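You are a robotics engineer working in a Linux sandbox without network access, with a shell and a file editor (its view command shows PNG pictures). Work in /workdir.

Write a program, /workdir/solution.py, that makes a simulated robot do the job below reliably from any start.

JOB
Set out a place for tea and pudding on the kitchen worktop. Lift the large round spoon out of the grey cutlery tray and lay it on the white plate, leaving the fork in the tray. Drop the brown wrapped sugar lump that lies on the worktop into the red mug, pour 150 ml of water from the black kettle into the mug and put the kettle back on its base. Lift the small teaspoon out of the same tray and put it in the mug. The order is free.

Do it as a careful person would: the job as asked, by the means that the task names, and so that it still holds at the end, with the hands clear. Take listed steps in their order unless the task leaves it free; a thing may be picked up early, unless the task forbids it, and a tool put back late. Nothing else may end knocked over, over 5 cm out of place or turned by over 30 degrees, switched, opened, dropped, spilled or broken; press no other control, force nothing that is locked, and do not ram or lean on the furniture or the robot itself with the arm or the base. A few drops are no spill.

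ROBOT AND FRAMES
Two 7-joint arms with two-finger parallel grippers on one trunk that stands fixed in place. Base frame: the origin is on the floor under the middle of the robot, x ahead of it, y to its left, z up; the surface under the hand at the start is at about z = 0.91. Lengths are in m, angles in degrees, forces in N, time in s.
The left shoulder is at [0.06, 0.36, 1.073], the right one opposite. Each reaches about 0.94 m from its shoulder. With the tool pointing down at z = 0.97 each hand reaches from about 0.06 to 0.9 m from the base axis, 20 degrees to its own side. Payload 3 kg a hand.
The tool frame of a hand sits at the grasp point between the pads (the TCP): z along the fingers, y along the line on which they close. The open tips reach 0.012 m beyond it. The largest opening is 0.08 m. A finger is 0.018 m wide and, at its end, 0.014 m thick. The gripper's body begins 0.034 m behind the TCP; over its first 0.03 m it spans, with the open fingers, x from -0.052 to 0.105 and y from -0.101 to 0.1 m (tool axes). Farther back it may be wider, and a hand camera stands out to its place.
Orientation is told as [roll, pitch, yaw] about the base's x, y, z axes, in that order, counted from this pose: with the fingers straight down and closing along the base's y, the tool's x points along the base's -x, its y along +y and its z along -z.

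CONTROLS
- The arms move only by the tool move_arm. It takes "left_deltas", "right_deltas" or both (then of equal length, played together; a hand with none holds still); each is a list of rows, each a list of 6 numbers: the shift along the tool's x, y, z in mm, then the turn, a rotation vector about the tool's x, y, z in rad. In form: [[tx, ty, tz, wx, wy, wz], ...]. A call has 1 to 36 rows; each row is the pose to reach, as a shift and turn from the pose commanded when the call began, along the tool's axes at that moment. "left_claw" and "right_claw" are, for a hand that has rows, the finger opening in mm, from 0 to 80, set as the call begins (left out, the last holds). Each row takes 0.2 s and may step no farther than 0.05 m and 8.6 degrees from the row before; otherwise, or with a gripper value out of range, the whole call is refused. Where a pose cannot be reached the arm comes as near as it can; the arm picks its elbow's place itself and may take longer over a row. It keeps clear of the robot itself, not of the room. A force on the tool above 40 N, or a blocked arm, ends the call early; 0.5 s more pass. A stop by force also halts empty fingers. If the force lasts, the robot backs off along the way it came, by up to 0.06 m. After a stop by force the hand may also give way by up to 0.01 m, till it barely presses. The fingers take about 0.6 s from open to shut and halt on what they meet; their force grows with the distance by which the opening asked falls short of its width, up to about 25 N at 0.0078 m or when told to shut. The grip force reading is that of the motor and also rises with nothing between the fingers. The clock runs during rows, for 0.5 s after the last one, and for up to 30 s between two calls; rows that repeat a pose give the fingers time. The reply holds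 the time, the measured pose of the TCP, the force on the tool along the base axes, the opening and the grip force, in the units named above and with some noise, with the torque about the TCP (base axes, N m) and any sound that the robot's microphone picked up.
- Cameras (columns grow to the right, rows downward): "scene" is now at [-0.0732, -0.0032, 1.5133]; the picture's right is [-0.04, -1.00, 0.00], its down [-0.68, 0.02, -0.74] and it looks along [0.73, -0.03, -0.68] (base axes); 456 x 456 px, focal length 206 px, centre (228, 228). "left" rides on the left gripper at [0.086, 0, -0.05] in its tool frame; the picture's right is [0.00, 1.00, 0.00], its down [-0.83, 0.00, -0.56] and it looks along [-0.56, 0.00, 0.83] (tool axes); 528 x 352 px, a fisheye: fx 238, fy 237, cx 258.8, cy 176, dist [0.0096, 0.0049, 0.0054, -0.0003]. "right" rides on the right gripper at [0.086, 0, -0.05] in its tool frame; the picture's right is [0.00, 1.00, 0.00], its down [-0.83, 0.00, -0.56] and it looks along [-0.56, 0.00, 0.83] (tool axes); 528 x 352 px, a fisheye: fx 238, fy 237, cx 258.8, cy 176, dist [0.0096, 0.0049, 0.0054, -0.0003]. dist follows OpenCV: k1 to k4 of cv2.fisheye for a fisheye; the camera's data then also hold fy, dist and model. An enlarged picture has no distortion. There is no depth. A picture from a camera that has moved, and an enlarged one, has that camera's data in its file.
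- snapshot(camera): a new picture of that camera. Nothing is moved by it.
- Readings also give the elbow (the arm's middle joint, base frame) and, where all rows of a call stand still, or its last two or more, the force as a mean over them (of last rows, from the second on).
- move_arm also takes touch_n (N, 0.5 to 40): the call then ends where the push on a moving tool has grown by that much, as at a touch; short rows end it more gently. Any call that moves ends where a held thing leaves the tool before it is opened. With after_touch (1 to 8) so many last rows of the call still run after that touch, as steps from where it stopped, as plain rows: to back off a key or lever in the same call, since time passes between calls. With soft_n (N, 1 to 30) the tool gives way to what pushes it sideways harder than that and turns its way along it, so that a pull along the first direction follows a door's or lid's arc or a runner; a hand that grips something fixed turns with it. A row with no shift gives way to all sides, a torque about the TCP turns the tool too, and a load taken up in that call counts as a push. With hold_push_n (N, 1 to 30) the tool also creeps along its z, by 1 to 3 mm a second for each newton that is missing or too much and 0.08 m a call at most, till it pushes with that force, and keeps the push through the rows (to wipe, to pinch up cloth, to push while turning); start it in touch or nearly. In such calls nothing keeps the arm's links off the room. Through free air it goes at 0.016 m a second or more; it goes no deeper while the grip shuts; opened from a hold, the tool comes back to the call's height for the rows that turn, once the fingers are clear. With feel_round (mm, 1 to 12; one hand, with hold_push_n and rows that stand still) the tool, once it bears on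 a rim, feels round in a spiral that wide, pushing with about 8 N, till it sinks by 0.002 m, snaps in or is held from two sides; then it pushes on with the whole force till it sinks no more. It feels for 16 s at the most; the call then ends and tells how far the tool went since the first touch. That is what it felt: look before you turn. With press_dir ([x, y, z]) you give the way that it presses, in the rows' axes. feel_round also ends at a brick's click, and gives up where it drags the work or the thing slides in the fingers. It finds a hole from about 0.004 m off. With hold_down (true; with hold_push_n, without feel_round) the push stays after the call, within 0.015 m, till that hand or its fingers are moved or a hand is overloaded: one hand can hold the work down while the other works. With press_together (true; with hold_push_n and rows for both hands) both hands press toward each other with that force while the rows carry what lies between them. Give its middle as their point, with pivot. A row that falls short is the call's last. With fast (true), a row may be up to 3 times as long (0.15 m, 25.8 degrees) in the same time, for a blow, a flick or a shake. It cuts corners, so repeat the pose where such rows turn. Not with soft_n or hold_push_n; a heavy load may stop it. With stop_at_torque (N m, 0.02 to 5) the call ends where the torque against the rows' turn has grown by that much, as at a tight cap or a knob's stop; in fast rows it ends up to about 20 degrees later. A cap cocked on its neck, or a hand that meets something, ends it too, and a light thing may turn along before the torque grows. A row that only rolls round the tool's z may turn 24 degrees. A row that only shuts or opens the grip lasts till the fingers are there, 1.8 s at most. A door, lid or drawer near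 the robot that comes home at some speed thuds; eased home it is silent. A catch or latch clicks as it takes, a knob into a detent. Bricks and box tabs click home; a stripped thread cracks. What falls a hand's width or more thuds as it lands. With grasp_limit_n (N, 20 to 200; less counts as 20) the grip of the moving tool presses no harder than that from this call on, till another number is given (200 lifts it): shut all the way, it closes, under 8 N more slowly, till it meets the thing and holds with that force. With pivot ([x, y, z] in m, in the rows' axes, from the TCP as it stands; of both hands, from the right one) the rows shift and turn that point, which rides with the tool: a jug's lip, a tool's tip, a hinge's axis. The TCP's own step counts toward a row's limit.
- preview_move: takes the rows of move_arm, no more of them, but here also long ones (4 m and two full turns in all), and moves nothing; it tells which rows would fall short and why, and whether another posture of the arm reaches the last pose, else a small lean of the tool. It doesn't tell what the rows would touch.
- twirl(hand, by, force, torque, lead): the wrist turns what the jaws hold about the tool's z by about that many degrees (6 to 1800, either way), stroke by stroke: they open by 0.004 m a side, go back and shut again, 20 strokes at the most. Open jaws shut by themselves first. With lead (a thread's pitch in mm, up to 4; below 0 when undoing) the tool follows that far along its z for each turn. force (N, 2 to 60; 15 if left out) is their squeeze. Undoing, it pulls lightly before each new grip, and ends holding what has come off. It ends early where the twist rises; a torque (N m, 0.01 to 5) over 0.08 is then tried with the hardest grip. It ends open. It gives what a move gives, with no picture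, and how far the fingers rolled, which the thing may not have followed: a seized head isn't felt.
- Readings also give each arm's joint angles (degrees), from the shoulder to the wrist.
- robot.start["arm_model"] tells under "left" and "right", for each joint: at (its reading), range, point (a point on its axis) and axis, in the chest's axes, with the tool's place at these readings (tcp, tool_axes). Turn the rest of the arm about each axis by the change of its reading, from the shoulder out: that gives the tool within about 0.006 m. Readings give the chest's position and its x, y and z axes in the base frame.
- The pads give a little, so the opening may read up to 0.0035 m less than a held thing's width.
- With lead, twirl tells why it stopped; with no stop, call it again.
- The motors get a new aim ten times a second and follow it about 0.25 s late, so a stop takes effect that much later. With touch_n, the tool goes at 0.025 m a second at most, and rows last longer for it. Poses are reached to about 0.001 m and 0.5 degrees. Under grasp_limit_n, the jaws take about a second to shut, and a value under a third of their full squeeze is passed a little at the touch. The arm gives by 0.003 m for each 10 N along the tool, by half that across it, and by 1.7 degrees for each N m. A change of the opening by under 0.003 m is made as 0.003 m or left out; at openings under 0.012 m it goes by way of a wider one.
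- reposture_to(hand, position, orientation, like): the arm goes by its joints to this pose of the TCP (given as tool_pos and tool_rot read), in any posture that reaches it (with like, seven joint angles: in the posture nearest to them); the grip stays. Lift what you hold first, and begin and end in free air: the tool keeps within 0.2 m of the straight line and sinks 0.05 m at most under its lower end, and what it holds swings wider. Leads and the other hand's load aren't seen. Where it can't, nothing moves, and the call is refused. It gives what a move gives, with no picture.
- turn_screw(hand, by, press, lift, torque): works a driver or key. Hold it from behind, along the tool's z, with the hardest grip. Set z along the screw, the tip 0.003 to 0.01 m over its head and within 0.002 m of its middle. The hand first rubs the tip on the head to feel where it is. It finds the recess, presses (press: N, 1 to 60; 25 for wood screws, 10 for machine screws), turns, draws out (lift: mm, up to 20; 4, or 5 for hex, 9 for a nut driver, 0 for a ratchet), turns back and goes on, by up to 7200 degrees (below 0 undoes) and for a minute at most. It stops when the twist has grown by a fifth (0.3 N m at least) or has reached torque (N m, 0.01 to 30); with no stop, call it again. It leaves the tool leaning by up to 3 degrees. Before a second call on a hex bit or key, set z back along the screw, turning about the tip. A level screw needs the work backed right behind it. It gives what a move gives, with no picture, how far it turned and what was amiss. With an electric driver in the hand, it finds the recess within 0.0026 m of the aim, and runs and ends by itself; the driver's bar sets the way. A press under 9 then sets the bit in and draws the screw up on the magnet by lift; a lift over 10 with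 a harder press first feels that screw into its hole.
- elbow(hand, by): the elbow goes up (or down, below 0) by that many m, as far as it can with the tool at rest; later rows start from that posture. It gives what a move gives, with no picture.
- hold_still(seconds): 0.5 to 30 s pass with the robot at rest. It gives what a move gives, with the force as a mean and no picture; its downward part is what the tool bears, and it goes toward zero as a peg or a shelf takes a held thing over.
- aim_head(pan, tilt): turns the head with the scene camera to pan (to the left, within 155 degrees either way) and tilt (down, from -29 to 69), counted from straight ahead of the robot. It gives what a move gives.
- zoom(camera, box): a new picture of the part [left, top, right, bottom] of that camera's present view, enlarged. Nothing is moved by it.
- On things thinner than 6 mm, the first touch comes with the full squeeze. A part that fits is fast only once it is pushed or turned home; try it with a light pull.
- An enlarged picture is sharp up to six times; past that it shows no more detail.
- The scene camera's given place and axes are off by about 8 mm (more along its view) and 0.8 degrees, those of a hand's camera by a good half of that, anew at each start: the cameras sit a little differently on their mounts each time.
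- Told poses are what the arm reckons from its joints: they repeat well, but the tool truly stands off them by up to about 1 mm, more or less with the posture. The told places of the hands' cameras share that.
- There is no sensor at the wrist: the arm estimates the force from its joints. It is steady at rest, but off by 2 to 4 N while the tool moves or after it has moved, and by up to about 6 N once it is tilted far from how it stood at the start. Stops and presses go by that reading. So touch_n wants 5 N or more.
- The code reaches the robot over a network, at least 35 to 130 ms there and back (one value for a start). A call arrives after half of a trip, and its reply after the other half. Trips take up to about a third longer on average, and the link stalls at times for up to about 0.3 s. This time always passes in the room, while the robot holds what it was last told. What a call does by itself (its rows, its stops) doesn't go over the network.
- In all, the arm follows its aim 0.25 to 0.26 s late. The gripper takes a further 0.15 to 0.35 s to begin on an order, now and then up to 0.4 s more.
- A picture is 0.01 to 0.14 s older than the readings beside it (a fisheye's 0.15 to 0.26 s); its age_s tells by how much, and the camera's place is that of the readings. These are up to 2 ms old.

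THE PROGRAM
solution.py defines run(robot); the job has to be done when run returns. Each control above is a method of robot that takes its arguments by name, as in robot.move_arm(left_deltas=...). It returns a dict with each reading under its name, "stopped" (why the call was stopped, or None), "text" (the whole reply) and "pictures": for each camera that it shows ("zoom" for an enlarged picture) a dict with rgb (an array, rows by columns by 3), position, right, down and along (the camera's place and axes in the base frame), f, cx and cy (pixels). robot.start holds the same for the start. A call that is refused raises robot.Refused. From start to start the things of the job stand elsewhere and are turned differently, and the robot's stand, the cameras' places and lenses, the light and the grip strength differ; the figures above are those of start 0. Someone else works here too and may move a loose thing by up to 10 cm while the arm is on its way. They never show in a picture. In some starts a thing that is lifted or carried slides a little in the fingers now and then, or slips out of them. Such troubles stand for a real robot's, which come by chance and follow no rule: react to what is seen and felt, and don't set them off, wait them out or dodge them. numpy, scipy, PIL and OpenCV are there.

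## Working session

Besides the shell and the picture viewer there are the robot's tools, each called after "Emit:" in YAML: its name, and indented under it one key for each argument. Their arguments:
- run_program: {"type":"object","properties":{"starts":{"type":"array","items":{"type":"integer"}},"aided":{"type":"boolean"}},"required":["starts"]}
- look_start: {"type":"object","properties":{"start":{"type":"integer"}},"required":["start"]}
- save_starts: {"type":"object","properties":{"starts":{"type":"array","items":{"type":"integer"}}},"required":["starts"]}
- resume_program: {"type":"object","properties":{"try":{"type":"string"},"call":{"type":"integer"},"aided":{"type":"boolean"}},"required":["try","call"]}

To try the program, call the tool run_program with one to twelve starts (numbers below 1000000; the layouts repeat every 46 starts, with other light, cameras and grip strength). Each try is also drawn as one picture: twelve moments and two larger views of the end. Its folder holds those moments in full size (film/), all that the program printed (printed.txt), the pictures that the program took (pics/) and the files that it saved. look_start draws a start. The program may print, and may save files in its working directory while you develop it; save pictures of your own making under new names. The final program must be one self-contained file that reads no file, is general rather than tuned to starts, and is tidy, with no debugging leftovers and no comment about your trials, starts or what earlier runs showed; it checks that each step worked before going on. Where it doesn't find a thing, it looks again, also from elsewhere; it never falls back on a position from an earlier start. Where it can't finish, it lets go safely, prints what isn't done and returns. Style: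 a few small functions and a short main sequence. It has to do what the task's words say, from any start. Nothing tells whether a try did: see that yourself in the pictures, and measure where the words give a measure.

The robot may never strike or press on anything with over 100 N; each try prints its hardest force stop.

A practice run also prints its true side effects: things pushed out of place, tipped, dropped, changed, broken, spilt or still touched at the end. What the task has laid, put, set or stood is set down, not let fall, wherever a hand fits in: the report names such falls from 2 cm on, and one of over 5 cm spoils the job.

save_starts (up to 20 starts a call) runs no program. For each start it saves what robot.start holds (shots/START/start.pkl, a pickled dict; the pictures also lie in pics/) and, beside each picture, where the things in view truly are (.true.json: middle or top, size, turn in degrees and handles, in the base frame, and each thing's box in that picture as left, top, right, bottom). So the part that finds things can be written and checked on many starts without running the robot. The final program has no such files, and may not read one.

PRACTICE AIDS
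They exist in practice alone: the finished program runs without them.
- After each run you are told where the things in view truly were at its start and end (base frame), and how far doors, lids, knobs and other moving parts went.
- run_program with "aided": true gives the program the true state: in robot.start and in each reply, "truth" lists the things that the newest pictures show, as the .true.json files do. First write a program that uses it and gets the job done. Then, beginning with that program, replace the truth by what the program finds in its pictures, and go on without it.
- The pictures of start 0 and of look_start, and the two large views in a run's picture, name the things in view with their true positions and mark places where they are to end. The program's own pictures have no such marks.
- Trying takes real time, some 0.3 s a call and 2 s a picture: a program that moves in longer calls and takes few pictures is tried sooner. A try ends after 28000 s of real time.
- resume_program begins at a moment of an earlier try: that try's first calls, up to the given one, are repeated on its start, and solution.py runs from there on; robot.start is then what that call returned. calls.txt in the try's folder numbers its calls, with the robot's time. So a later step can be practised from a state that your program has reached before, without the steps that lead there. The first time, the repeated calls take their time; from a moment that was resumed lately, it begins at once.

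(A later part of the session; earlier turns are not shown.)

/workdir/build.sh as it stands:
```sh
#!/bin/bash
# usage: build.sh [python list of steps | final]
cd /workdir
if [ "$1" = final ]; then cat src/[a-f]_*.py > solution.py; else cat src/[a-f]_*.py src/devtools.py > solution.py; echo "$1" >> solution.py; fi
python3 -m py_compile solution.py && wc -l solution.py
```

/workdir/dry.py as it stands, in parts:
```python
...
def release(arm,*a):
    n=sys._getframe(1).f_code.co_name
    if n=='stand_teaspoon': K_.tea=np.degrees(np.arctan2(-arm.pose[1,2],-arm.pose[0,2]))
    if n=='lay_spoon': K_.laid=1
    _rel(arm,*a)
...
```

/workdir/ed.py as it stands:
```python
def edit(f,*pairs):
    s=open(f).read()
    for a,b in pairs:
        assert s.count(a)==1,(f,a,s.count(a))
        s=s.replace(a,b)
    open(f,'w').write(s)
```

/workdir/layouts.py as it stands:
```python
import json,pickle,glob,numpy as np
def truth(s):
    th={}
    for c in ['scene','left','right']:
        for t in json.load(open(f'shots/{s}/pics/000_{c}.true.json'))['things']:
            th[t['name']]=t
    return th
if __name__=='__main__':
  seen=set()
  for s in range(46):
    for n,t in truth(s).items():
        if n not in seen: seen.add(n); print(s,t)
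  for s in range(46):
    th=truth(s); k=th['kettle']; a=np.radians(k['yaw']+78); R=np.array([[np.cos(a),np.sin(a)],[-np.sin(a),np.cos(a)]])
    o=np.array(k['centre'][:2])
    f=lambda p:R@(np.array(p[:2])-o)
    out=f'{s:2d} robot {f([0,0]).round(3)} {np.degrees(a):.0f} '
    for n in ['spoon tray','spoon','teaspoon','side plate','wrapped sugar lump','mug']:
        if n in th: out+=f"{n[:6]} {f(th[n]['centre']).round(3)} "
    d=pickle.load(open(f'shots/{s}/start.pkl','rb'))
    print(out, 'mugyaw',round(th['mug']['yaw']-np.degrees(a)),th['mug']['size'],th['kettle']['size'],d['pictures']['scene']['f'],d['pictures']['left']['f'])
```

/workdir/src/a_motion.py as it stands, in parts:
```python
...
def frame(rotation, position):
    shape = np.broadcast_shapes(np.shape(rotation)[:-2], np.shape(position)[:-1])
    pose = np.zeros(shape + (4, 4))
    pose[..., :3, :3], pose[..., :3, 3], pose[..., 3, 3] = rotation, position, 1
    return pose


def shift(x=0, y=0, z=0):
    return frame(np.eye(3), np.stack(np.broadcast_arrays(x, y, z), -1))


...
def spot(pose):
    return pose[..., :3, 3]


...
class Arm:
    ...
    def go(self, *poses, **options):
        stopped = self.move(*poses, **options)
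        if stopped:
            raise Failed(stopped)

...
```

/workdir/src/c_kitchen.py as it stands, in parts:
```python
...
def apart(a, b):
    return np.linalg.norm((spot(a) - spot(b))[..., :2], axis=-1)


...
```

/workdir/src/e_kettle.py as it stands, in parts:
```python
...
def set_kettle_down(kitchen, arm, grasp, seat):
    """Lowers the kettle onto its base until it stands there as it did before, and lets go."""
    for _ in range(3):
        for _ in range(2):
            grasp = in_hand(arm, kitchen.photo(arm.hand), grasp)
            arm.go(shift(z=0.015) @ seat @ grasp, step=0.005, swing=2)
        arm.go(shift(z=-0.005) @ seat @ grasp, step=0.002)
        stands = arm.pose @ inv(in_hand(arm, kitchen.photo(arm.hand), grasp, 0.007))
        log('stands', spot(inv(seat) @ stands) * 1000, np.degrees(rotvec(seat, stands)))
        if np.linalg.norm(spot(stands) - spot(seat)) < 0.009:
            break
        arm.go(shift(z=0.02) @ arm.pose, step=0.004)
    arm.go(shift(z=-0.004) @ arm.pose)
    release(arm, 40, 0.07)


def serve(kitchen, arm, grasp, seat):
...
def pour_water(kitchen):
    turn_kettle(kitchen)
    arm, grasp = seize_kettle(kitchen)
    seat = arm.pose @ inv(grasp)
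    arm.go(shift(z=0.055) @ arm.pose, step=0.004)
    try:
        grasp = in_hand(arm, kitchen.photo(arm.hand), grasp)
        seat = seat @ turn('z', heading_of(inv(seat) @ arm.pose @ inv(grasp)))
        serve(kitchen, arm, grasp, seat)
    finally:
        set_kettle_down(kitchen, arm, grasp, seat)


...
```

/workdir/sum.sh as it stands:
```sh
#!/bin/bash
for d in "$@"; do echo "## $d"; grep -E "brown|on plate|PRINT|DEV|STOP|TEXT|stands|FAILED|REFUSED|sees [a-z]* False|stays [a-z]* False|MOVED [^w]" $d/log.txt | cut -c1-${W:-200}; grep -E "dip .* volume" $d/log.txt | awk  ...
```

```bash
cd /workdir; python3 - <<'E'
from ed import edit
edit('src/e_kettle.py',
("""    arm.go(shift(z=-0.004) @ arm.pose)
    release(arm, 40, 0.07)
""","""    arm.go(shift(z=-0.004) @ arm.pose)
    kitchen.poses['kettle'] = seat
    release(arm, 40, 0.07)
"""),
("""    seat = arm.pose @ inv(grasp)
    arm.go(shift(z=0.055)""","""    seat = arm.pose @ inv(grasp)
    if apart(seat, kitchen.poses['base']) > 0.015:
        seat = frame(seat[:3, :3], spot(kitchen.poses['base']))
    arm.go(shift(z=0.055)"""))
E
grep -n -B12 -A6 "STOP" runs/037_start31/log.txt | cut -c1-260; ./build.sh ''
```

```text
38-[123 249 291] sees teaspoon True [0.9, 0.85, 0.77, 0.71] err [-1.1  0.2 -0.8] rot [0.  0.  0.7]
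39-[123 249 291] sees tray True [0.64] err [1.1 0.2 0. ] rot [0.  0.  0.3]
40-[123 249 313] choose handle the teaspoon right [-0.07, 1.04, -0.07, 1.05, -0.07, 1.03] [-0.04, -0.0, 6.31, -13.18, 82.02, 0.0, -0.03, 0.04] 22s
41-[134 290 342] stays teaspoon True 0.85 0.85
42-[137 294 346] stays teaspoon True 0.74 0.74
43-[139 300 351] touch True short by [-0.6  0.1  9.1] z 0.929
44-[140 302 352] grip right 0.0088
45-[140 302 353] choose carry the teaspoon on right [1.25] [30.39, 82.35, -0.05, 0.08, 0.02] 0s
46-[141 302 360] DEVIATES move_arm right from [  27.9   14.1   31.4  126.3  -19.9   40.1 -107.2] want [  12.8  -50.8  -14.9  155.3  -15.7   82.7 -203.2] got [  22.2  -52.7  -22.5  154.8  -21.1   84.7 -197.6] gap 0.08
47-[143 311 362] stays mug True 0.5 0.5
48-[146 321 371] touch True short by [-0.5  0.6  7.7] z 1.038
49-[147 321 373] MOVED teaspoon [0.358, -0.384, 0.993] [0.343, -0.4, 0.973] 29.0 54.0 tool at 0.071
50:[148 323 375] STOP move_arm stopped in row 4 (right hand): the arm was blocked; the commanded pose is now the measured one
51-[148 323 375] DEVIATES move_arm right from [  25.9    7.1  -14.7  126.8  -20.8  119.  -197.3] want [  27.    19.7  -13.3  105.2  -18.4  128.1 -200.2] got [  25.9    9.3  -14.3  122.   -20.1  120.9 -197.8] gap 0.043
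52-[148 324 375] PRINT stopped in row 4 (right hand): the arm was blocked; the commanded pose is now the measured one
53-[163 350 400] sees mug True [0.74] err [-0.1 -1.7  0. ] rot [0.  0.  0.1]
54-[163 350 400] rim 0.0 1.951 222
55-[163 350 400] === DONE stand_teaspoon real 135s
56-[172 366 419] survey [0.86, 0.65, 0.29, 0.73] plate [ 2.6 -5.6 -0. ] tray [1.1 0.2 0. ] sugar NONE mug [-0.1 -1.7  0. ] kettle NONE
1354 solution.py
```

Emit:
run_program:
  starts: [31,1,6,45]
  aided: true

```text
start 31: the program ran to its end; ended at 1208 s after 547 calls; force stops 0; side effects: none; picture: runs/038_start31/film.png
truly, at the start (base frame, m): spoon middle [0.4, 0.025, 0.917], turned 0.0 degrees; side plate middle [0.371, -0.214, 0.921], turned -165.0 degrees; wrapped sugar lump middle [0.543, -0.412, 0.916], turned 16.0 degrees; mug middle [0.487, -0.553, 0.956], turned 21.0 degrees; kettle middle [0.666, -0.264, 1.03], turned -78.0 degrees; teaspoon middle [0.4, 0.115, 0.917], turned 0.0 degrees; kettle lid middle [0.661, -0.239, 1.136], turned to -0.0 degrees (shut 0.0, open 82.0); spoon tray middle [0.4, 0.08, 0.925], turned 90.0 degrees
truly, at the end (base frame, m): spoon middle [0.364, -0.222, 0.934], turned 78.0 degrees; side plate middle [0.371, -0.214, 0.921], turned -165.0 degrees; mug middle [0.484, -0.537, 0.956], turned 14.0 degrees; kettle middle [0.622, -0.214, 1.036], turned 157.0 degrees; kettle base top [0.661, -0.235, 0.927], turned 0.0 degrees; teaspoon middle [0.456, -0.54, 0.972], turned -8.0 degrees; kettle lid middle [0.651, -0.227, 1.14], turned to -0.0 degrees (shut 0.0, open 82.0); tap lever middle [0.623, 0.426, 1.064], turned to -0.0 degrees (shut 0.0, open 28.0); dish cloth middle [0.608, 0.505, 0.997], its own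 corners [[0.633, 0.47, 0.944], [0.598, 0.556, 0.957], [0.579, 0.551, 0.958], [0.611, 0.464, 0.945]], 20% lying open
truly, parts that move: kettle lid turns from 0 (shut) to 82 (open) degrees: -0 at the start, -0 to -0 on the way, -0 at the end; glass cupboard door turns from 0 (shut) to 95 (open) degrees: 0 at the start, 0 to 0 on the way, 0 at the end; tap lever turns from 0 (shut) to 28 (open) degrees: -0 at the start, -0 to -0 on the way, -0 at the end; kettle switch turns from 0 (shut) to 14 (open) degrees: 0 at the start, 0 to 0 on the way, 0 at the end; cutlery drawer slides from 0 (shut) to 420 (open) mm: 0 at the start, 0 to 0 on the way, 0 at the end; dishwasher start key slides from 0 (shut) to 3 (open) mm: -0 at the start, -0 to -0 on the way, -0 at the end; portion drawer slides from 0 (shut) to 420 (open) mm: 0 at the start, 0 to 0 on the way, 0 at the end; plate cupboard door turns from 0 (shut) to 95 (open) degrees: 0 at the start, 0 to 0 on the way, 0 at the end
the mug has been moved
no arm can carry the kettle on
no arm can carry the kettle on
no arm can carry the kettle on
not done: pour water

start 1: the program ran to its end; ended at 577 s after 340 calls; force stops 0; side effects: none; picture: runs/038_start1/film.png
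truly, at the start (base frame, m): spoon middle [0.45, 0.175, 0.917], turned 0.0 degrees; side plate middle [0.41, -0.01, 0.921], turned 0.0 degrees; wrapped sugar lump middle [0.534, -0.387, 0.916], turned 120.0 degrees; mug middle [0.516, -0.194, 0.956], turned 64.0 degrees; kettle middle [0.716, -0.114, 1.03], turned -78.0 degrees; teaspoon middle [0.45, 0.265, 0.917], turned 0.0 degrees; kettle lid middle [0.711, -0.089, 1.136], turned to -0.0 degrees (shut 0.0, open 82.0); kettle switch middle [0.63, -0.157, 0.948], turned to 0.0 degrees (shut 0.0, open 14.0); spoon tray middle [0.45, 0.23, 0.925], turned 90.0 degrees; fork middle [0.45, 0.315, 0.917], turned 0.0 degrees
truly, at the end (base frame, m): spoon middle [0.408, 0.0, 0.934], turned -107.0 degrees; side plate middle [0.41, -0.01, 0.921], turned 0.0 degrees; mug middle [0.517, -0.198, 0.956], turned 62.0 degrees; kettle middle [0.682, -0.069, 1.03], turned 155.0 degrees; teaspoon middle [0.496, -0.207, 0.973], turned -36.0 degrees; kettle lid middle [0.705, -0.08, 1.136], turned to -0.0 degrees (shut 0.0, open 82.0); tap lever middle [0.673, 0.576, 1.064], turned to -0.0 degrees (shut 0.0, open 28.0); dish cloth middle [0.658, 0.655, 0.997], its own corners [[0.683, 0.62, 0.944], [0.648, 0.706, 0.957], [0.629, 0.701, 0.958], [0.661, 0.614, 0.945]], 20% lying open; cutlery drawer middle [0.498, -0.19, 0.797], slid to 0.0 (shut 0.0, open 0.42)
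truly, parts that move: kettle lid turns from 0 (shut) to 82 (open) degrees: -0 at the start, -0 to -0 on the way, -0 at the end; kettle switch turns from 0 (shut) to 14 (open) degrees: 0 at the start, 0 to 0 on the way, 0 at the end; tap lever turns from 0 (shut) to 28 (open) degrees: -0 at the start, -0 to -0 on the way, -0 at the end; cutlery drawer slides from 0 (shut) to 420 (open) mm: 0 at the start, 0 to 0 on the way, 0 at the end; portion drawer slides from 0 (shut) to 420 (open) mm: 0 at the start, 0 to 0 on the way, 0 at the end; fridge door turns from 0 (shut) to 105 (open) degrees: 0 at the start, 0 to 0 on the way, 0 at the end; dishwasher door turns from 0 (shut) to 89 (open) degrees: 0 at the start, 0 to 0 on the way, 0 at the end

start 6: the program ran to its end; ended at 572 s after 336 calls; force stops 0; side effects: none; picture: runs/038_start6/film.png
truly, at the start (base frame, m): spoon middle [0.407, 0.583, 0.917], turned 45.0 degrees; side plate middle [0.506, 0.411, 0.921], turned 54.0 degrees; wrapped sugar lump middle [0.861, 0.208, 0.916], turned 156.0 degrees; mug middle [0.705, 0.114, 0.956], turned 129.0 degrees; kettle middle [0.799, 0.567, 1.03], turned -33.0 degrees; teaspoon middle [0.343, 0.647, 0.917], turned 45.0 degrees; spoon tray middle [0.368, 0.622, 0.925], turned 135.0 degrees; fork middle [0.308, 0.682, 0.917], turned 45.0 degrees; kettle lid middle [0.777, 0.581, 1.136], turned to -0.0 degrees (shut 0.0, open 82.0)
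truly, at the end (base frame, m): spoon middle [0.505, 0.421, 0.934], turned -62.0 degrees; side plate middle [0.506, 0.411, 0.921], turned 54.0 degrees; mug middle [0.695, 0.128, 0.956], turned 128.0 degrees; kettle middle [0.752, 0.559, 1.03], turned -129.0 degrees; spoon tray middle [0.368, 0.622, 0.925], turned 135.0 degrees; fork middle [0.308, 0.682, 0.917], turned 45.0 degrees
truly, parts that move: kettle lid turns from 0 (shut) to 82 (open) degrees: -0 at the start, -0 to -0 on the way, -0 at the end; dishwasher start key slides from 0 (shut) to 3 (open) mm: -0 at the start, -0 to -0 on the way, -0 at the end; kettle switch turns from 0 (shut) to 14 (open) degrees: 0 at the start, 0 to 0 on the way, 0 at the end; cutlery drawer slides from 0 (shut) to 420 (open) mm: 0 at the start, 0 to 0 on the way, 0 at the end; portion drawer slides from 0 (shut) to 420 (open) mm: 0 at the start, 0 to 0 on the way, 0 at the end; fridge door turns from 0 (shut) to 105 (open) degrees: 0 at the start, 0 to 0 on the way, 0 at the end; dishwasher rinse key slides from 0 (shut) to 3 (open) mm: -0 at the start, -0 to -0 on the way, -0 at the end; dishwasher quick key slides from 0 (shut) to 3 (open) mm: -0 at the start, -0 to -0 on the way, -0 at the end

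start 45: the program ran to its end; ended at 688 s after 274 calls; force stops 0; side effects: none; picture: runs/038_start45/film.png
truly, at the start (base frame, m): spoon middle [0.548, 0.442, 0.917], turned 45.0 degrees; side plate middle [0.69, 0.239, 0.921], turned 128.0 degrees; wrapped sugar lump middle [0.923, 0.122, 0.916], turned -83.0 degrees; mug middle [0.909, -0.014, 0.956], turned 111.0 degrees; kettle middle [0.94, 0.426, 1.03], turned -33.0 degrees; teaspoon middle [0.484, 0.505, 0.917], turned 45.0 degrees; spoon tray middle [0.509, 0.481, 0.925], turned 135.0 degrees; fork middle [0.449, 0.541, 0.917], turned 45.0 degrees; dishwasher rinse key middle [0.335, 0.44, 0.835], slid to -0.0 (shut 0.0, open 0.003)
truly, at the end (base frame, m): spoon middle [0.677, 0.245, 0.934], turned -58.0 degrees; side plate middle [0.69, 0.239, 0.921], turned 128.0 degrees; wrapped sugar lump middle [0.923, 0.122, 0.916], turned -83.0 degrees; mug middle [0.909, -0.014, 0.956], turned 111.0 degrees; kettle middle [0.94, 0.426, 1.03], turned -33.0 degrees; kettle base top [0.916, 0.442, 0.927], turned 45.0 degrees; teaspoon middle [0.484, 0.505, 0.917], turned 45.0 degrees; fork middle [0.449, 0.541, 0.917], turned 45.0 degrees; tap lever middle [0.423, 0.883, 1.064], turned to -0.0 degrees (shut 0.0, open 28.0); spoon tray middle [0.509, 0.481, 0.925], turned 135.0 degrees
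truly, parts that move: dishwasher rinse key slides from 0 (shut) to 3 (open) mm: -0 at the start, -0 to -0 on the way, -0 at the end; dishwasher quick key slides from 0 (shut) to 3 (open) mm: -0 at the start, -0 to -0 on the way, -0 at the end; dishwasher start key slides from 0 (shut) to 3 (open) mm: -0 at the start, -0 to -0 on the way, -0 at the end; tap lever turns from 0 (shut) to 28 (open) degrees: -0 at the start, -0 to -0 on the way, -0 at the end; kettle lid turns from 0 (shut) to 82 (open) degrees: -0 at the start, -0 to -0 on the way, -0 at the end; kettle switch turns from 0 (shut) to 14 (open) degrees: 0 at the start, 0 to 0 on the way, 0 at the end; cutlery drawer slides from 0 (shut) to 420 (open) mm: 0 at the start, 0 to 0 on the way, 0 at the end; dishwasher eco key slides from 0 (shut) to 3 (open) mm: -0 at the start, -0 to -0 on the way, -0 at the end
no arm can handle the mug
no arm can handle the mug
no arm can handle the mug
no arm can handle the mug
not done: fetch mug
no arm can pour
no arm can pour
no arm can pour
no arm can pour
not done: pour water
no arm can handle the sugar
no arm can handle the sugar
no arm can handle the sugar
no arm can handle the sugar
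not done: drop sugar
no arm can handle the teaspoon
```

```bash
cd /workdir; ./sum.sh runs/038_start{1,6,31}; cut -c1-230 runs/038_start31/log.txt | head -120
```

```text
## runs/038_start1
[194 342 984] stands [ 1.4 -0.   3. ] [ 0.1 -0.2  0. ]
[237 405 1055] brown 0.409
[268 462 1127] MOVED teaspoon [0.389, -0.214, 0.984] [0.377, -0.204, 0.974] -40.0 -38.0 tool at 0.062
[298 505 1184] MOVED teaspoon [0.496, -0.203, 0.975] [0.496, -0.207, 0.973] -39.0 -36.0 tool at 0.048
[337 571 1266] on plate 0.776 0.012
75.5/3.5:0 79.0/3.5:0 82.5/3.5:0 86.0/3.5:0 89.5/3.5:0 93.0/3.5:24 94.6/4.5:62 95.4/4.2:98 96.1/4.1:130 95.3/2.4:143 94.8/1.6:152 
## runs/038_start6
[190 324 937] stands [0.3 1.3 1.5] [-0.  -0.9  0.8]
[235 397 1022] brown 0.178
[265 453 1092] MOVED teaspoon [0.625, 0.242, 0.983] [0.618, 0.238, 0.972] 46.0 39.0 tool at 0.055
[334 568 1237] on plate 0.782 0.012
75.5/3.5:0 79.0/3.5:0 82.5/3.5:0 86.0/3.5:0 89.5/3.5:0 93.0/3.5:23 94.7/4.6:68 95.0/3.7:92 96.6/4.7:130 95.4/2.5:143 94.9/1.7:152 
## runs/038_start31
[41 74 100] MOVED mug [0.353, -0.384, 0.957] [0.349, -0.385, 0.956] 18.0 18.0 tool at 0.06
[61 102 135] MOVED mug [0.349, -0.385, 0.956] [0.347, -0.463, 0.956] 18.0 19.0 tool at 0.208
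[107 267 426] stays mug False 0.11 0.34
[119 290 465] stands [-15.8  -0.9   6.4] [-2.9 -5.7 -0.1]
[129 302 492] stands [12.1 -0.5  1.7] [ 1.7  2.9 -0.1]
[139 314 515] stands [-5.7 -0.7  6.5] [-1.1 -1.9 -0.3]
[142 322 522] PRINT the mug has been moved
[199 473 771] stands [ 8.6 -0.7  7.9] [1.  2.6 0.6]
[209 485 791] stands [ 1.1 -1.5  6.5] [0.2 0.2 0.3]
[212 492 800] PRINT no arm can carry the kettle on
[287 679 1045] stands [-3.8  3.2 -5.3] [  0.7  -9.1 -10.8]
[290 684 1049] PRINT no arm can carry the kettle on
[373 888 1307] stands [ 8.8 -3.3  1. ] [ 1.9  2.4 -0. ]
[383 900 1320] stands [ 2.1 -2.6  2.2] [ 0.6  0.3 -0.6]
[386 907 1324] PRINT no arm can carry the kettle on
[388 911 1327] === FAILED pour_water real 1220s
[388 911 1327] PRINT not done: pour water
[422 965 1369] brown 0.217
[455 1031 1423] MOVED teaspoon [0.34, -0.472, 0.986] [0.316, -0.467, 0.973] -4.0 -5.0 tool at 0.068
[541 1197 1564] on plate 0.711 0.009

[15 17 16] ready
[18 18 23] survey [0.86, 0.64, 0.65, 0.76] plate [ 2.8 -5.8 -0. ] tray [ 6.8  5.8 -0. ] sugar [-5.5 12.3 -0. ] mug [ 1.   4.4 -0. ] kettle [ 8.9 14.4  0. ]
[24 31 34] sees mug True [0.65] err [ 1.  -3.7  0. ] rot [0. 0. 1.]
[24 31 52] choose handle the mug right [-0.12, 1.16, -0.12, 1.16, -0.12, 1.13] [115.01, -30.15, -0.59, 0.0, -0.0, -0.0, 0.01] 18s
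[30 54 71] stays mug True 0.68 0.68
[33 58 76] stays mug True 0.6 0.6
[34 64 82] touch False short by [ 0.   0.1 -0.5] z 0.994
[35 66 85] grip right 0.0061
[35 66 85] choose carry the mug on right [1.33] [-0.0, -0.0, 0.01, 0.01] 0s
[40 74 98] touch True short by [ 0.3 -0.2  5.6] z 0.998
[41 74 100] MOVED mug [0.353, -0.384, 0.957] [0.349, -0.385, 0.956] 18.0 18.0 tool at 0.06
[45 80 107] sees mug True [0.64] err [ 0.5 -0.8  0. ] rot [0.  0.  0.4]
[45 80 107] rim 0.158 1.615 32
[45 80 107] === DONE fetch_mug real 91s
[52 88 117] survey [0.86, 0.65, 0.66, 0.74] plate [ 2.8 -5.8 -0. ] tray [ 6.8  5.8 -0. ] sugar [-5.5 12.3 -0. ] mug [ 0.5 -0.8  0. ] kettle [ 8.9 14.4  0. ]
[61 102 135] MOVED mug [0.349, -0.385, 0.956] [0.347, -0.463, 0.956] 18.0 19.0 tool at 0.208
[64 108 143] kettle 0.68 err [ 2.  -4.8  0. ] rot [0.  0.  1.1] z 0.926 base [0.66, -0.235, 0.921] true [ 660.2 -235.3  925.9]
[64 108 186] choose pour right [-0.08, 1.12, -0.08, 1.14, -0.08, 1.08] [149.02, 0.27, 94.26, -0.3, 0.01, 0.04, 0.06] 43s
[64 108 205] choose turn the kettle right [-0.07, 0.99, -0.07, 0.98, -0.07, 1.05] [-54.37, 44.72, 42.58, 9.81, -0.01] 20s
[69 148 239] grip right 0.0246
[72 155 253] choose turn the kettle right [1.4, 1.49] [-79.69, 49.3, 30.13, 0.21, -0.03] 2s
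[78 169 268] grip right 0.0238
[90 190 299] kettle 0.67 err [0.2 3.7 0. ] rot [ 0.   0.  -1.5] z 0.926 base [0.66, -0.235, 0.921] true [ 657.6 -237.7  926.1]
[90 190 326] choose lift the kettle right [-0.09, 1.15, -0.09, 0.81, -0.1, 1.14] [-0.29, 93.8, -0.48, -0.02, -0.06, 0.03] 27s
[97 235 366] grip right 0.0
[100 237 372] in hand 0.55 tcp [ 96.7  -1.3 156.4] dir [ 0.6 -2.1 -0.4] err [-9.3  4.1  1.9] rot [ 0.4  2.1 -0.6] true tilt [ 0.1 -0. ] lip [381.2 202.3 211.9] on base [-2.7 -2.6  4.9]
[103 242 381] in hand 0.53 tcp [ 96.5  -0.9 154.4] dir [ 1.   2.3 -0.5] err [2.1 2.9 3.4] rot [ 0.5 -2.3  0.1] true tilt [0.6 0.1] lip [381.8 204.7 259.5] on base [-4.2 -0.4 53.1]
[103 242 393] choose carry the kettle on right [1.19, 1.19, 1.19] [99.07, -0.45, 0.03, -0.0, 0.05] 12s
[107 267 426] stays mug False 0.11 0.34
[112 280 446] in hand 0.55 tcp [ 95.8  -1.4 160.6] dir [-1.  -3.  -0.9] err [-7.7  2.2  2.6] rot [-0.   1.5 -0.3] true tilt [-4.   0.7] lip [374.2 201.5 272.5] on base [  1.9 -11.6  61.8]
[115 284 455] in hand 0.53 tcp [ 95.   -1.7 154.8] dir [-0.9  1.3 -1.6] err [3.7 5.1 3.3] rot [ 1.  -2.1 -0. ] true tilt [-0.6  0.3] lip [380.8 202.4 227.2] on base [-1.9 -5.1 19.6]
[119 290 465] in hand 0.55 tcp [ 94.7  -2.  164.2] dir [-1.  -4.2 -1.3] err [-9.4  3.6  1. ] rot [ 0.3  2.5 -0.4] true tilt [-6.  -0.1] lip [377.1 206.  224.3] on base [11.6 -9.4 12.1]
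[119 290 465] stands [-15.8  -0.9   6.4] [-2.9 -5.7 -0.1]
[122 294 475] in hand 0.55 tcp [ 96.3  -1.9 161.4] dir [-1.1 -2.8 -1.4] err [-7.4  3.7  1.5] rot [ 0.4  1.3 -0.4] true tilt [-5.  -0.4] lip [379.1 202.4 232.3] on base [ 10.9 -10.2  20.8]
[125 297 482] in hand 0.54 tcp [ 97.1  -1.6 161.4] dir [-0.9 -2.3 -1.4] err [-10.1   4.    4.1] rot [ 0.3  2.  -0.4] true tilt [-0.7 -0.2] lip [381. 205. 228.] on base [-0.9 -1.5 20.3]
[129 302 492] in hand 0.53 tcp [ 95.7  -1.2 154.6] dir [-1.1  1.3 -1.3] err [4.  2.5 1.7] rot [ 0.2 -2.6 -0.3] true tilt [-1.4  0.1] lip [377.9 204.9 215.1] on base [-2.1 -3.4  6.6]
[129 302 492] stands [12.1 -0.5  1.7] [ 1.7  2.9 -0.1]
[132 306 499] in hand 0.53 tcp [ 96.3  -2.1 161. ] dir [-1.  -2.6 -1.3] err [-9.9  2.9  4.7] rot [ 0.1  2.5 -0.3] true tilt [-1.2 -0.1] lip [379.2 203.4 228.8] on base [-1.1 -3.8 20.5]
[135 309 504] in hand 0.53 tcp [ 95.2  -1.4 154.7] dir [-1.   1.5 -1.1] err [2.9 3.3 4.2] rot [ 0.4 -1.9 -0.8] true tilt [-0.9  0.2] lip [379.9 204.5 227.7] on base [-1.9 -3.6 19.8]
[139 314 515] in hand 0.54 tcp [ 96.6  -1.1 156.7] dir [-1.5 -0.1 -1. ] err [-0.7  1.7  1.6] rot [-0.2 -1.3 -0.5] true tilt [-5.6  0.7] lip [377.2 206.4 223.8] on base [  9.1 -10.5  11.9]
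[139 314 515] stands [-5.7 -0.7  6.5] [-1.1 -1.9 -0.3]
[142 322 522] PRINT the mug has been moved
[151 335 538] survey [0.86, 0.64, 0.67, 0.8] plate [ 2.8 -5.8 -0. ] tray [ 6.8  5.8 -0. ] sugar [-5.5 12.3 -0. ] mug [-4.8  4.2 -0. ] kettle [-3.5  7.1  1.9]
[165 355 565] kettle 0.67 err [0.9 5.1 0. ] rot [ 0.   0.  -1.2] z 0.926 base [0.66, -0.235, 0.921] true [ 663.5 -237.4  926. ]
[165 355 605] choose pour right [-0.1, 0.48, -0.1, 1.02, -0.09, 1.02] [153.64, 7.75, 96.43, -0.0, -0.07, 0.09, 0.02] 39s
[176 401 652] kettle 0.66 err [-0.1  3.6  0. ] rot [ 0.   0.  -0.8] z 0.926 base [0.66, -0.235, 0.921] true [ 663.5 -237.4  926. ]
[176 401 676] choose lift the kettle right [-0.12, 1.04, -0.12, 1.04, -0.12, 1.03] [6.6, 101.89, -0.17, -0.02, 0.08, 0.03] 24s
[184 443 712] grip right 0.0
[187 445 718] in hand 0.53 tcp [ 96.6   0.7 155. ] dir [ 8.2 -3.5 -0.2] err [-12.3   5.5   3.5] rot [ 0.8  3.2 -0.3] true tilt [ 1.  -0.1] lip [392.7 206.7 212. ] on base [ 3.3 -1.9  6. ]
[190 450 727] in hand 0.55 tcp [ 94.9   1.2 158.4] dir [ 8.9 -3.3 -0. ] err [-14.5   7.2   2. ] rot [ 1.6  5.2 -0.6] true tilt [ 1.9 -1. ] lip [393.9 209.2 264.3] on base [ 2.6  3.8 59.4]
[192 463 753] in hand 0.55 tcp [ 95.3   1.1 155.2] dir [ 9.2 -1.3  0.7] err [-10.    4.2   2. ] rot [ 0.5  3.4 -0.6] true tilt [ 1.9 -1. ] lip [394.  209.5 263.9] on base [ 2.4  3.8 59.1]
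[195 468 762] in hand 0.54 tcp [ 96.5   1.8 159. ] dir [ 8.6 -3.3  0.4] err [-16.1   6.5   2.9] rot [ 1.3  4.8 -1.2] true tilt [0.9 0.3] lip [375.9 215.2 223.9] on base [-13.9   4.5  17.8]
[199 473 771] in hand 0.53 tcp [ 96.9   0.8 151.8] dir [ 9.4  0.6 -0.3] err [-5.9  5.2  3.6] rot [1.  0.5 0.1] true tilt [ 1.3 -0.1] lip [373.9 217.7 216.4] on base [-17.9   8.7   9.8]
[199 473 771] stands [ 8.6 -0.7  7.9] [1.  2.6 0.6]
[202 477 777] in hand 0.54 tcp [ 97.1   0.8 153.2] dir [9.  0.2 0.7] err [-8.8  3.9  1.7] rot [ 0.3  2.2 -0.3] true tilt [2.3 0.1] lip [376.1 216.1 223.3] on base [-19.1   7.5  18.9]
[205 480 782] in hand 0.54 tcp [ 95.1   1.1 160.1] dir [ 8.9 -3.5  0. ] err [-18.7   7.9   4.2] rot [ 1.9  6.7 -0.6] true tilt [-0.9  0.4] lip [374.2 218.3 226.2] on base [-11.1   4.7  18.2]
[209 485 791] in hand 0.54 tcp [ 96.7   0.6 158.1] dir [ 9.1 -2.1  0.2] err [-15.1   6.7   1.5] rot [ 1.1  4.7 -0.5] true tilt [ 1.7 -0.3] lip [375.6 218.4 215.7] on base [-17.   10.3  10.5]
[209 485 791] stands [ 1.1 -1.5  6.5] [0.2 0.2 0.3]
[212 492 800] PRINT no arm can carry the kettle on
[222 507 817] survey [0.86, 0.64, 0.67, 0.8] plate [ 2.8 -5.8 -0. ] tray [ 6.8  5.8 -0. ] sugar [-5.5 12.3 -0. ] mug [-4.8  4.2 -0. ] kettle [-15.6   9.9  -2.8]
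[232 522 836] kettle 0.6 err [-7.9  5.  -3.5] rot [ 0.5  3.4 -0.3] z 0.926 base [0.661, -0.235, 0.921] true [ 645.1 -225.1  930. ]
[232 522 873] choose pour right [-0.09, 1.07, -0.1, -0.02, -0.1, 1.06] [178.57, 6.59, 100.13, -0.06, -0.06, 0.02, 0.05] 38s
[232 522 875] choose turn the kettle right [1.56, 1.57] [22.8, 42.86, -1.54, -0.21, -0.14] 2s
[238 563 908] grip right 0.0229
[259 596 944] kettle 0.58 err [-2.5  4.9 -4. ] rot [ -0.3   3.7 -73.3] z 0.926 base [0.661, -0.235, 0.921] true [ 643.5 -225.   930.3]
[259 596 967] choose lift the kettle right [-0.12, -0.04, -0.13, 1.01, -0.13, -0.04] [7.69, 95.45, -0.02, -0.08, 0.1, 0.03] 24s
[272 649 1007] grip right 0.0
[275 651 1010] in hand 0.45 tcp [ 96.    4.6 163.7] dir [ 8.6 -9.8 -5.6] err [ 2.8 34.2  4.3] rot [ 11.4   6.9 -71.7] true tilt [ 2.9 -1.9] lip [384.7 237.2 212.9] on base [-17.5  10.    9.3]
[278 656 1015] in hand 0.43 tcp [ 96.1   7.9 158.3] dir [ 20.4 -21.5  -5.2] err [-18.8  46.7  89. ] rot [ 21.3  13.3 -59.6] true tilt [ 2.9 -1.9] lip [384.7 237.2 212.9] on base [-17.5  10.    9.3]
[280 668 1034] in hand 0.43 tcp [ 96.9   8.  158.1] dir [ 20.7 -19.6  -6.3] err [-16.8  43.7  83.9] rot [ 20.5  11.1 -59.1] true tilt [ 2.9 -1.9] lip [384.7 237.2 212.9] on base [-17.5  10.    9.3]
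[283 672 1039] in hand 0.45 tcp [ 94.9   4.6 156.2] dir [ 15.8 -11.6  -4.1] err [-3.2 -4.4 -0. ] rot [  3.6   2.5 -65.7] true tilt [ 2.9 -1.9] lip [384.7 237.2 212.9] on base [-17.5  10.    9.3]
[287 679 1045] in hand 0.46 tcp [ 92.8   1.8 160.2] dir [  5.  -12.3   2.8] err [-11.6  19.4  -7.2] rot [  6.2  12.5 -71.6] true tilt [ 2.9 -1.9] lip [384.7 237.2 212.9] on base [-17.5  10.    9.3]
[287 679 1045] stands [-3.8  3.2 -5.3] [  0.7  -9.1 -10.8]
[290 684 1049] PRINT no arm can carry the kettle on
[299 698 1063] survey [0.86, 0.64, 0.65, 0.79] plate [ 2.8 -5.8 -0. ] tray [ 6.8  5.8 -0. ] sugar [-5.5 12.3 -0. ] mug [-4.8  4.2 -0. ] kettle [-12.6  13.6  -3.2]
[317 729 1093] kettle 0.58 err [-5.2  4.  -3.9] rot [1.9 2.9 0.9] z 0.926 base [0.661, -0.235, 0.921] true [ 643.5 -225.   930.3]
[317 729 1128] choose pour right [-0.09, 1.04, -0.1, 1.05, -0.1, 1.06] [153.2, 6.46, 99.83, -0.13, -0.02, 0.02, 0.0] 35s
[317 729 1130] choose turn the kettle left [1.56, 1.56] [-27.04, 57.56, 1.26, -0.08, 0.6] 2s
[330 784 1170] grip left 0.0234
[350 814 1201] kettle 0.6 err [-6.4  5.8 -3.9] rot [ 0.4  3.5 -0.9] z 0.926 base [0.661, -0.235, 0.921] true [ 641.9 -223.8  930.3]
[350 814 1228] choose lift the kettle right [-0.12, 0.99, -0.12, 0.6, -0.12, 0.52] [8.09, 95.26, -0.04, -0.03, -0.1, 0.03] 26s
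[358 858 1263] grip right 0.0
[361 861 1267] in hand 0.52 tcp [ 95.6   1.7 152.5] dir [ 9.  -4.7  0.4] err [-21.3   5.7   2.9] rot [ 1.   8.2 -0.7] true tilt [ 4.5 -0.4] lip [377.2 212.9 212.1] on base [-22.6  11.7  10.3]
[364 866 1275] in hand 0.52 tcp [ 94.1   2.9 154.9] dir [11.4  2.9  0.7] err [-14.2   4.1   2.5] rot [ 0.5  5.4 -0.7] true tilt [ 8.1 -1.9] lip [379.3 219.5 250.7] on base [-30.9  24.4  54.2]
[366 878 1296] in hand 0.52 tcp [ 94.1   2.8 156.6] dir [11.7  2.3  0.5] err [-15.9   5.3   2. ] rot [ 0.9  6.1 -0.8] true tilt [ 8.2 -2. ] lip [379.7 219.9 250.4] on base [-31.   24.9  54.1]
[369 883 1300] in hand 0.52 tcp [ 96.1   1.  162.4] dir [12.  -2.4 -0.3] err [-30.1  11.7   5.6] rot [ 2.8 10.5 -0.5] true tilt [ 2.4 -0.3] lip [377.1 216.4 229.6] on base [-17.8   9.1  25.2]
[373 888 1307] in hand 0.52 tcp [ 96.4   1.8 154.8] dir [12.1  2.4 -0.5] err [-16.2   8.4   2.3] rot [ 1.9  5.3 -0.5] true tilt [ 4.5 -2. ] lip [375.3 217.2 212.6] on base [-24.   18.1  11.1]
[373 888 1307] stands [ 8.8 -3.3  1. ] [ 1.9  2.4 -0. ]
[376 892 1311] in hand 0.51 tcp [ 95.1   1.4 164. ] dir [12.2 -3.   0. ] err [-30.   11.2   4.7] rot [ 2.6 10.8 -0.5] true tilt [ 6.6 -2.4] lip [378.  216.7 223. ] on base [-27.4  21.2  24.4]
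[379 895 1314] in hand 0.51 tcp [ 96.5   2.7 155.7] dir [11.9  2.2 -1.1] err [-17.7  10.    2.6] rot [ 2.6  5.8 -0.5] true tilt [ 7.1 -1.8] lip [377.5 214.6 224.3] on base [-29.6  19.   26.4]
[383 900 1320] in hand 0.52 tcp [ 96.3   3.6 153. ] dir [11.7  3.6 -0.6] err [-13.5   7.7   2.3] rot [ 1.7  4.4 -1.4] true tilt [ 1.2 -1.3] lip [373.7 218.4 217.3] on base [-16.2  12.8  10.6]
[383 900 1320] stands [ 2.1 -2.6  2.2] [ 0.6  0.3 -0.6]
[386 907 1324] PRINT no arm can carry the kettle on
[388 911 1327] === FAILED pour_water real 1220s
[388 911 1327] PRINT not done: pour water
[396 920 1334] survey [0.86, 0.64, 0.66, 0.79] plate [ 2.8 -5.8 -0. ] tray [ 6.8  5.8 -0. ] sugar [-5.5 12.3 -0. ] mug [-4.8  4.2 -0. ] kettle [-17.    9.2   3.3]
[403 932 1342] sees sugar True [0.79] err [ 4.4 -1.2  0. ] rot [ 0.   0.  -0.6]
[403 932 1344] choose handle the sugar right [-0.06, 1.43] [-87.66, -4.77, 0.0, -51.62, -8.02, -0.03, -0.04, 0.02] 2s
[408 939 1349] stays sugar True 0.78 0.78
[411 942 1351] stays sugar True 0.75 0.75
[412 948 1354] touch False short by [-0.1 -0.   0.7] z 0.924
[413 948 1356] MOVED wrapped sugar lump [0.543, -0.412, 0.916] [0.546, -0.409, 0.916] 16.0 18.0 tool at 0.008
[413 949 1356] grip right 0.0331
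[413 949 1356] choose carry the sugar on right [1.48] [22.06, -12.11, -0.06, -0.01, 0.04] 0s
[414 949 1361] MOVED wrapped sugar lump [0.546, -0.409, 0.916] [0.332, -0.464, 1.073] 18.0 113.0 tool at 0.007
[416 956 1363] stays mug True 0.6 0.6
[417 956 1365] MOVED wrapped sugar lump [0.332, -0.464, 1.072] [0.319, -0.468, 1.013] 112.0 113.0 tool at 0.008
[418 959 1366] MOVED wrapped sugar lump [0.319, -0.468, 1.013] [0.318, -0.469, 0.922] 113.0 113.0 tool at 0.098
[422 965 1369] sees mug True [0.71] err [ 0.3 -1.1  0. ] rot [ 0.   0.  -1.2]
[422 965 1369] brown 0.217
[422 965 1369] === DONE drop_sugar real 42s
[427 971 1374] survey [0.86, 0.64, 0.3, 0.8] plate [ 2.8 -5.8 -0. ] tray [ 6.8  5.8 -0. ] sugar NONE mug [ 0.3 -1.1  0. ] kettle [-17.    9.2   3.3]
[433 981 1382] sees teaspoon True [0.92, 0.88, 0.77, 0.75] err [-0.3 -0.5 -1.5] rot [0.  0.  0.6]
[433 981 1382] sees tray True [0.64] err [ 1.5 -1.1  0. ] rot [0.  0.  0.4]
[433 981 1385] choose handle the teaspoon right [-0.08, 1.2] [-0.04, -0.0, 7.22, -6.36, 73.77, 0.02, -0.09, 0.05] 3s
[443 1001 1397] stays teaspoon True 0.87 0.87
[446 1004 1401] stays teaspoon True 0.75 0.75
[448 1011 1405] touch True short by [-2.1  0.1  9.1] z 0.928
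[449 1013 1406] grip right 0.0088
[449 1013 1406] choose carry the teaspoon on right [1.34] [-3.75, 84.24, 0.03, -0.07, 0.02] 1s
```

```bash
cd /workdir; cut -c1-230 runs/038_start45/log.txt | head -20; cat tst.py
```

```text
[12 12 12] ready
[15 14 20] survey [0.91, 0.71, 0.65, 0.77] plate [ 0.3  8.1 -0. ] tray [-8.  -2.9 -0. ] sugar [ -0.7 -17.1  -0. ] mug [2.7 7.5 1. ] kettle [4.4 4.5 0. ]
[21 27 30] sees mug True [0.78] err [ 0.4 -1.2  1. ] rot [0. 0. 2.]
[21 27 49] PRINT no arm can handle the mug
[26 51 65] sees mug True [0.74] err [ 0.4 -1.7  1. ] rot [0. 0. 1.]
[26 51 65] rim 1.179 1.988 266
[32 59 74] survey [0.91, 0.7, 0.65, 0.77] plate [ 0.3  8.1 -0. ] tray [-8.  -2.9 -0. ] sugar [ -0.7 -17.1  -0. ] mug [ 0.4 -1.7  1. ] kettle [4.4 4.5 0. ]
[37 68 83] sees mug True [0.74] err [ 2.7 -4.1  1. ] rot [0.  0.  1.4]
[37 68 106] PRINT no arm can handle the mug
[42 93 125] sees mug True [0.67] err [ 2.5 -4.9  1. ] rot [0.  0.  2.8]
[42 93 125] rim 0.528 1.993 264
[48 102 134] survey [0.91, 0.71, 0.66, 0.76] plate [ 0.3  8.1 -0. ] tray [-8.  -2.9 -0. ] sugar [ -0.7 -17.1  -0. ] mug [ 2.5 -4.9  1. ] kettle [4.4 4.5 0. ]
[53 110 141] sees mug True [0.73] err [ 0.1 -1.7  1. ] rot [0.  0.  1.1]
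[53 110 161] PRINT no arm can handle the mug
[58 135 178] sees mug True [0.69] err [ 0.5 -1.8  1. ] rot [0.  0.  2.8]
[58 135 178] rim 1.146 1.914 116
[64 144 188] survey [0.91, 0.71, 0.68, 0.77] plate [ 0.3  8.1 -0. ] tray [-8.  -2.9 -0. ] sugar [ -0.7 -17.1  -0. ] mug [ 0.5 -1.8  1. ] kettle [4.4 4.5 0. ]
[69 153 197] sees mug True [0.61] err [ 2.2 -5.   1. ] rot [0.  0.  2.8]
[69 153 218] PRINT no arm can handle the mug
[74 179 236] sees mug True [0.58] err [ 2.8 -5.1  1. ] rot [0.  0.  2.8]
import geo, types, time, numpy as np
from layouts import truth
import study
for f in ('a_motion','b_vision','c_kitchen','d_job','e_kettle'): exec(open(f'src/{f}.py').read())
np.set_printoptions(suppress=True,precision=3,linewidth=220)
def setup(s,park=False):
    st=geo.start(s); o,K=geo.kframe(s); K=frame(K,o); robot=types.SimpleNamespace(start=st); sp={'room':K@shift(.18,-.374),'head':np.eye(4)}; rd=dict(st)
    L,R=Arm(robot,'left',sp,rd),Arm(robot,'right',sp,rd); L.other,R.other=R,L
    if park:
        T=truth(s); at=lambda n,z=TOP:shift(*T[n]['centre'][:2],z)@turn('z',T[n]['yaw'])
        sp.update(mug=shift(*study.mugof(s)[:2],TOP)@turn('z',T['mug']['yaw']),sugar=at('wrapped sugar lump'),plate=at('side plate'),tray=K@shift(-.26,.315,TOP),spoon=K@shift(-.26,.26,.914),teaspoon=K@shift(-.26,.35,.914),kettle=K@shift(z=SEAT)@turn('z',-78),base=K@shift(z=SEAT))
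        for A in (L,R):
            A.go=lambda *a,**o:None; A.travel=lambda q,A=A: rd.update({f'{A.hand}_joint angles':q}); A.clear_out()
    return L,R,K
def fake(s):
    L,R,K=setup(s,True); k=Kitchen.__new__(Kitchen); k.arms=[L,R]; k.poses=L.poses; k.readings=L.readings; k.find=lambda *a:None; k.K=K
    return k
```

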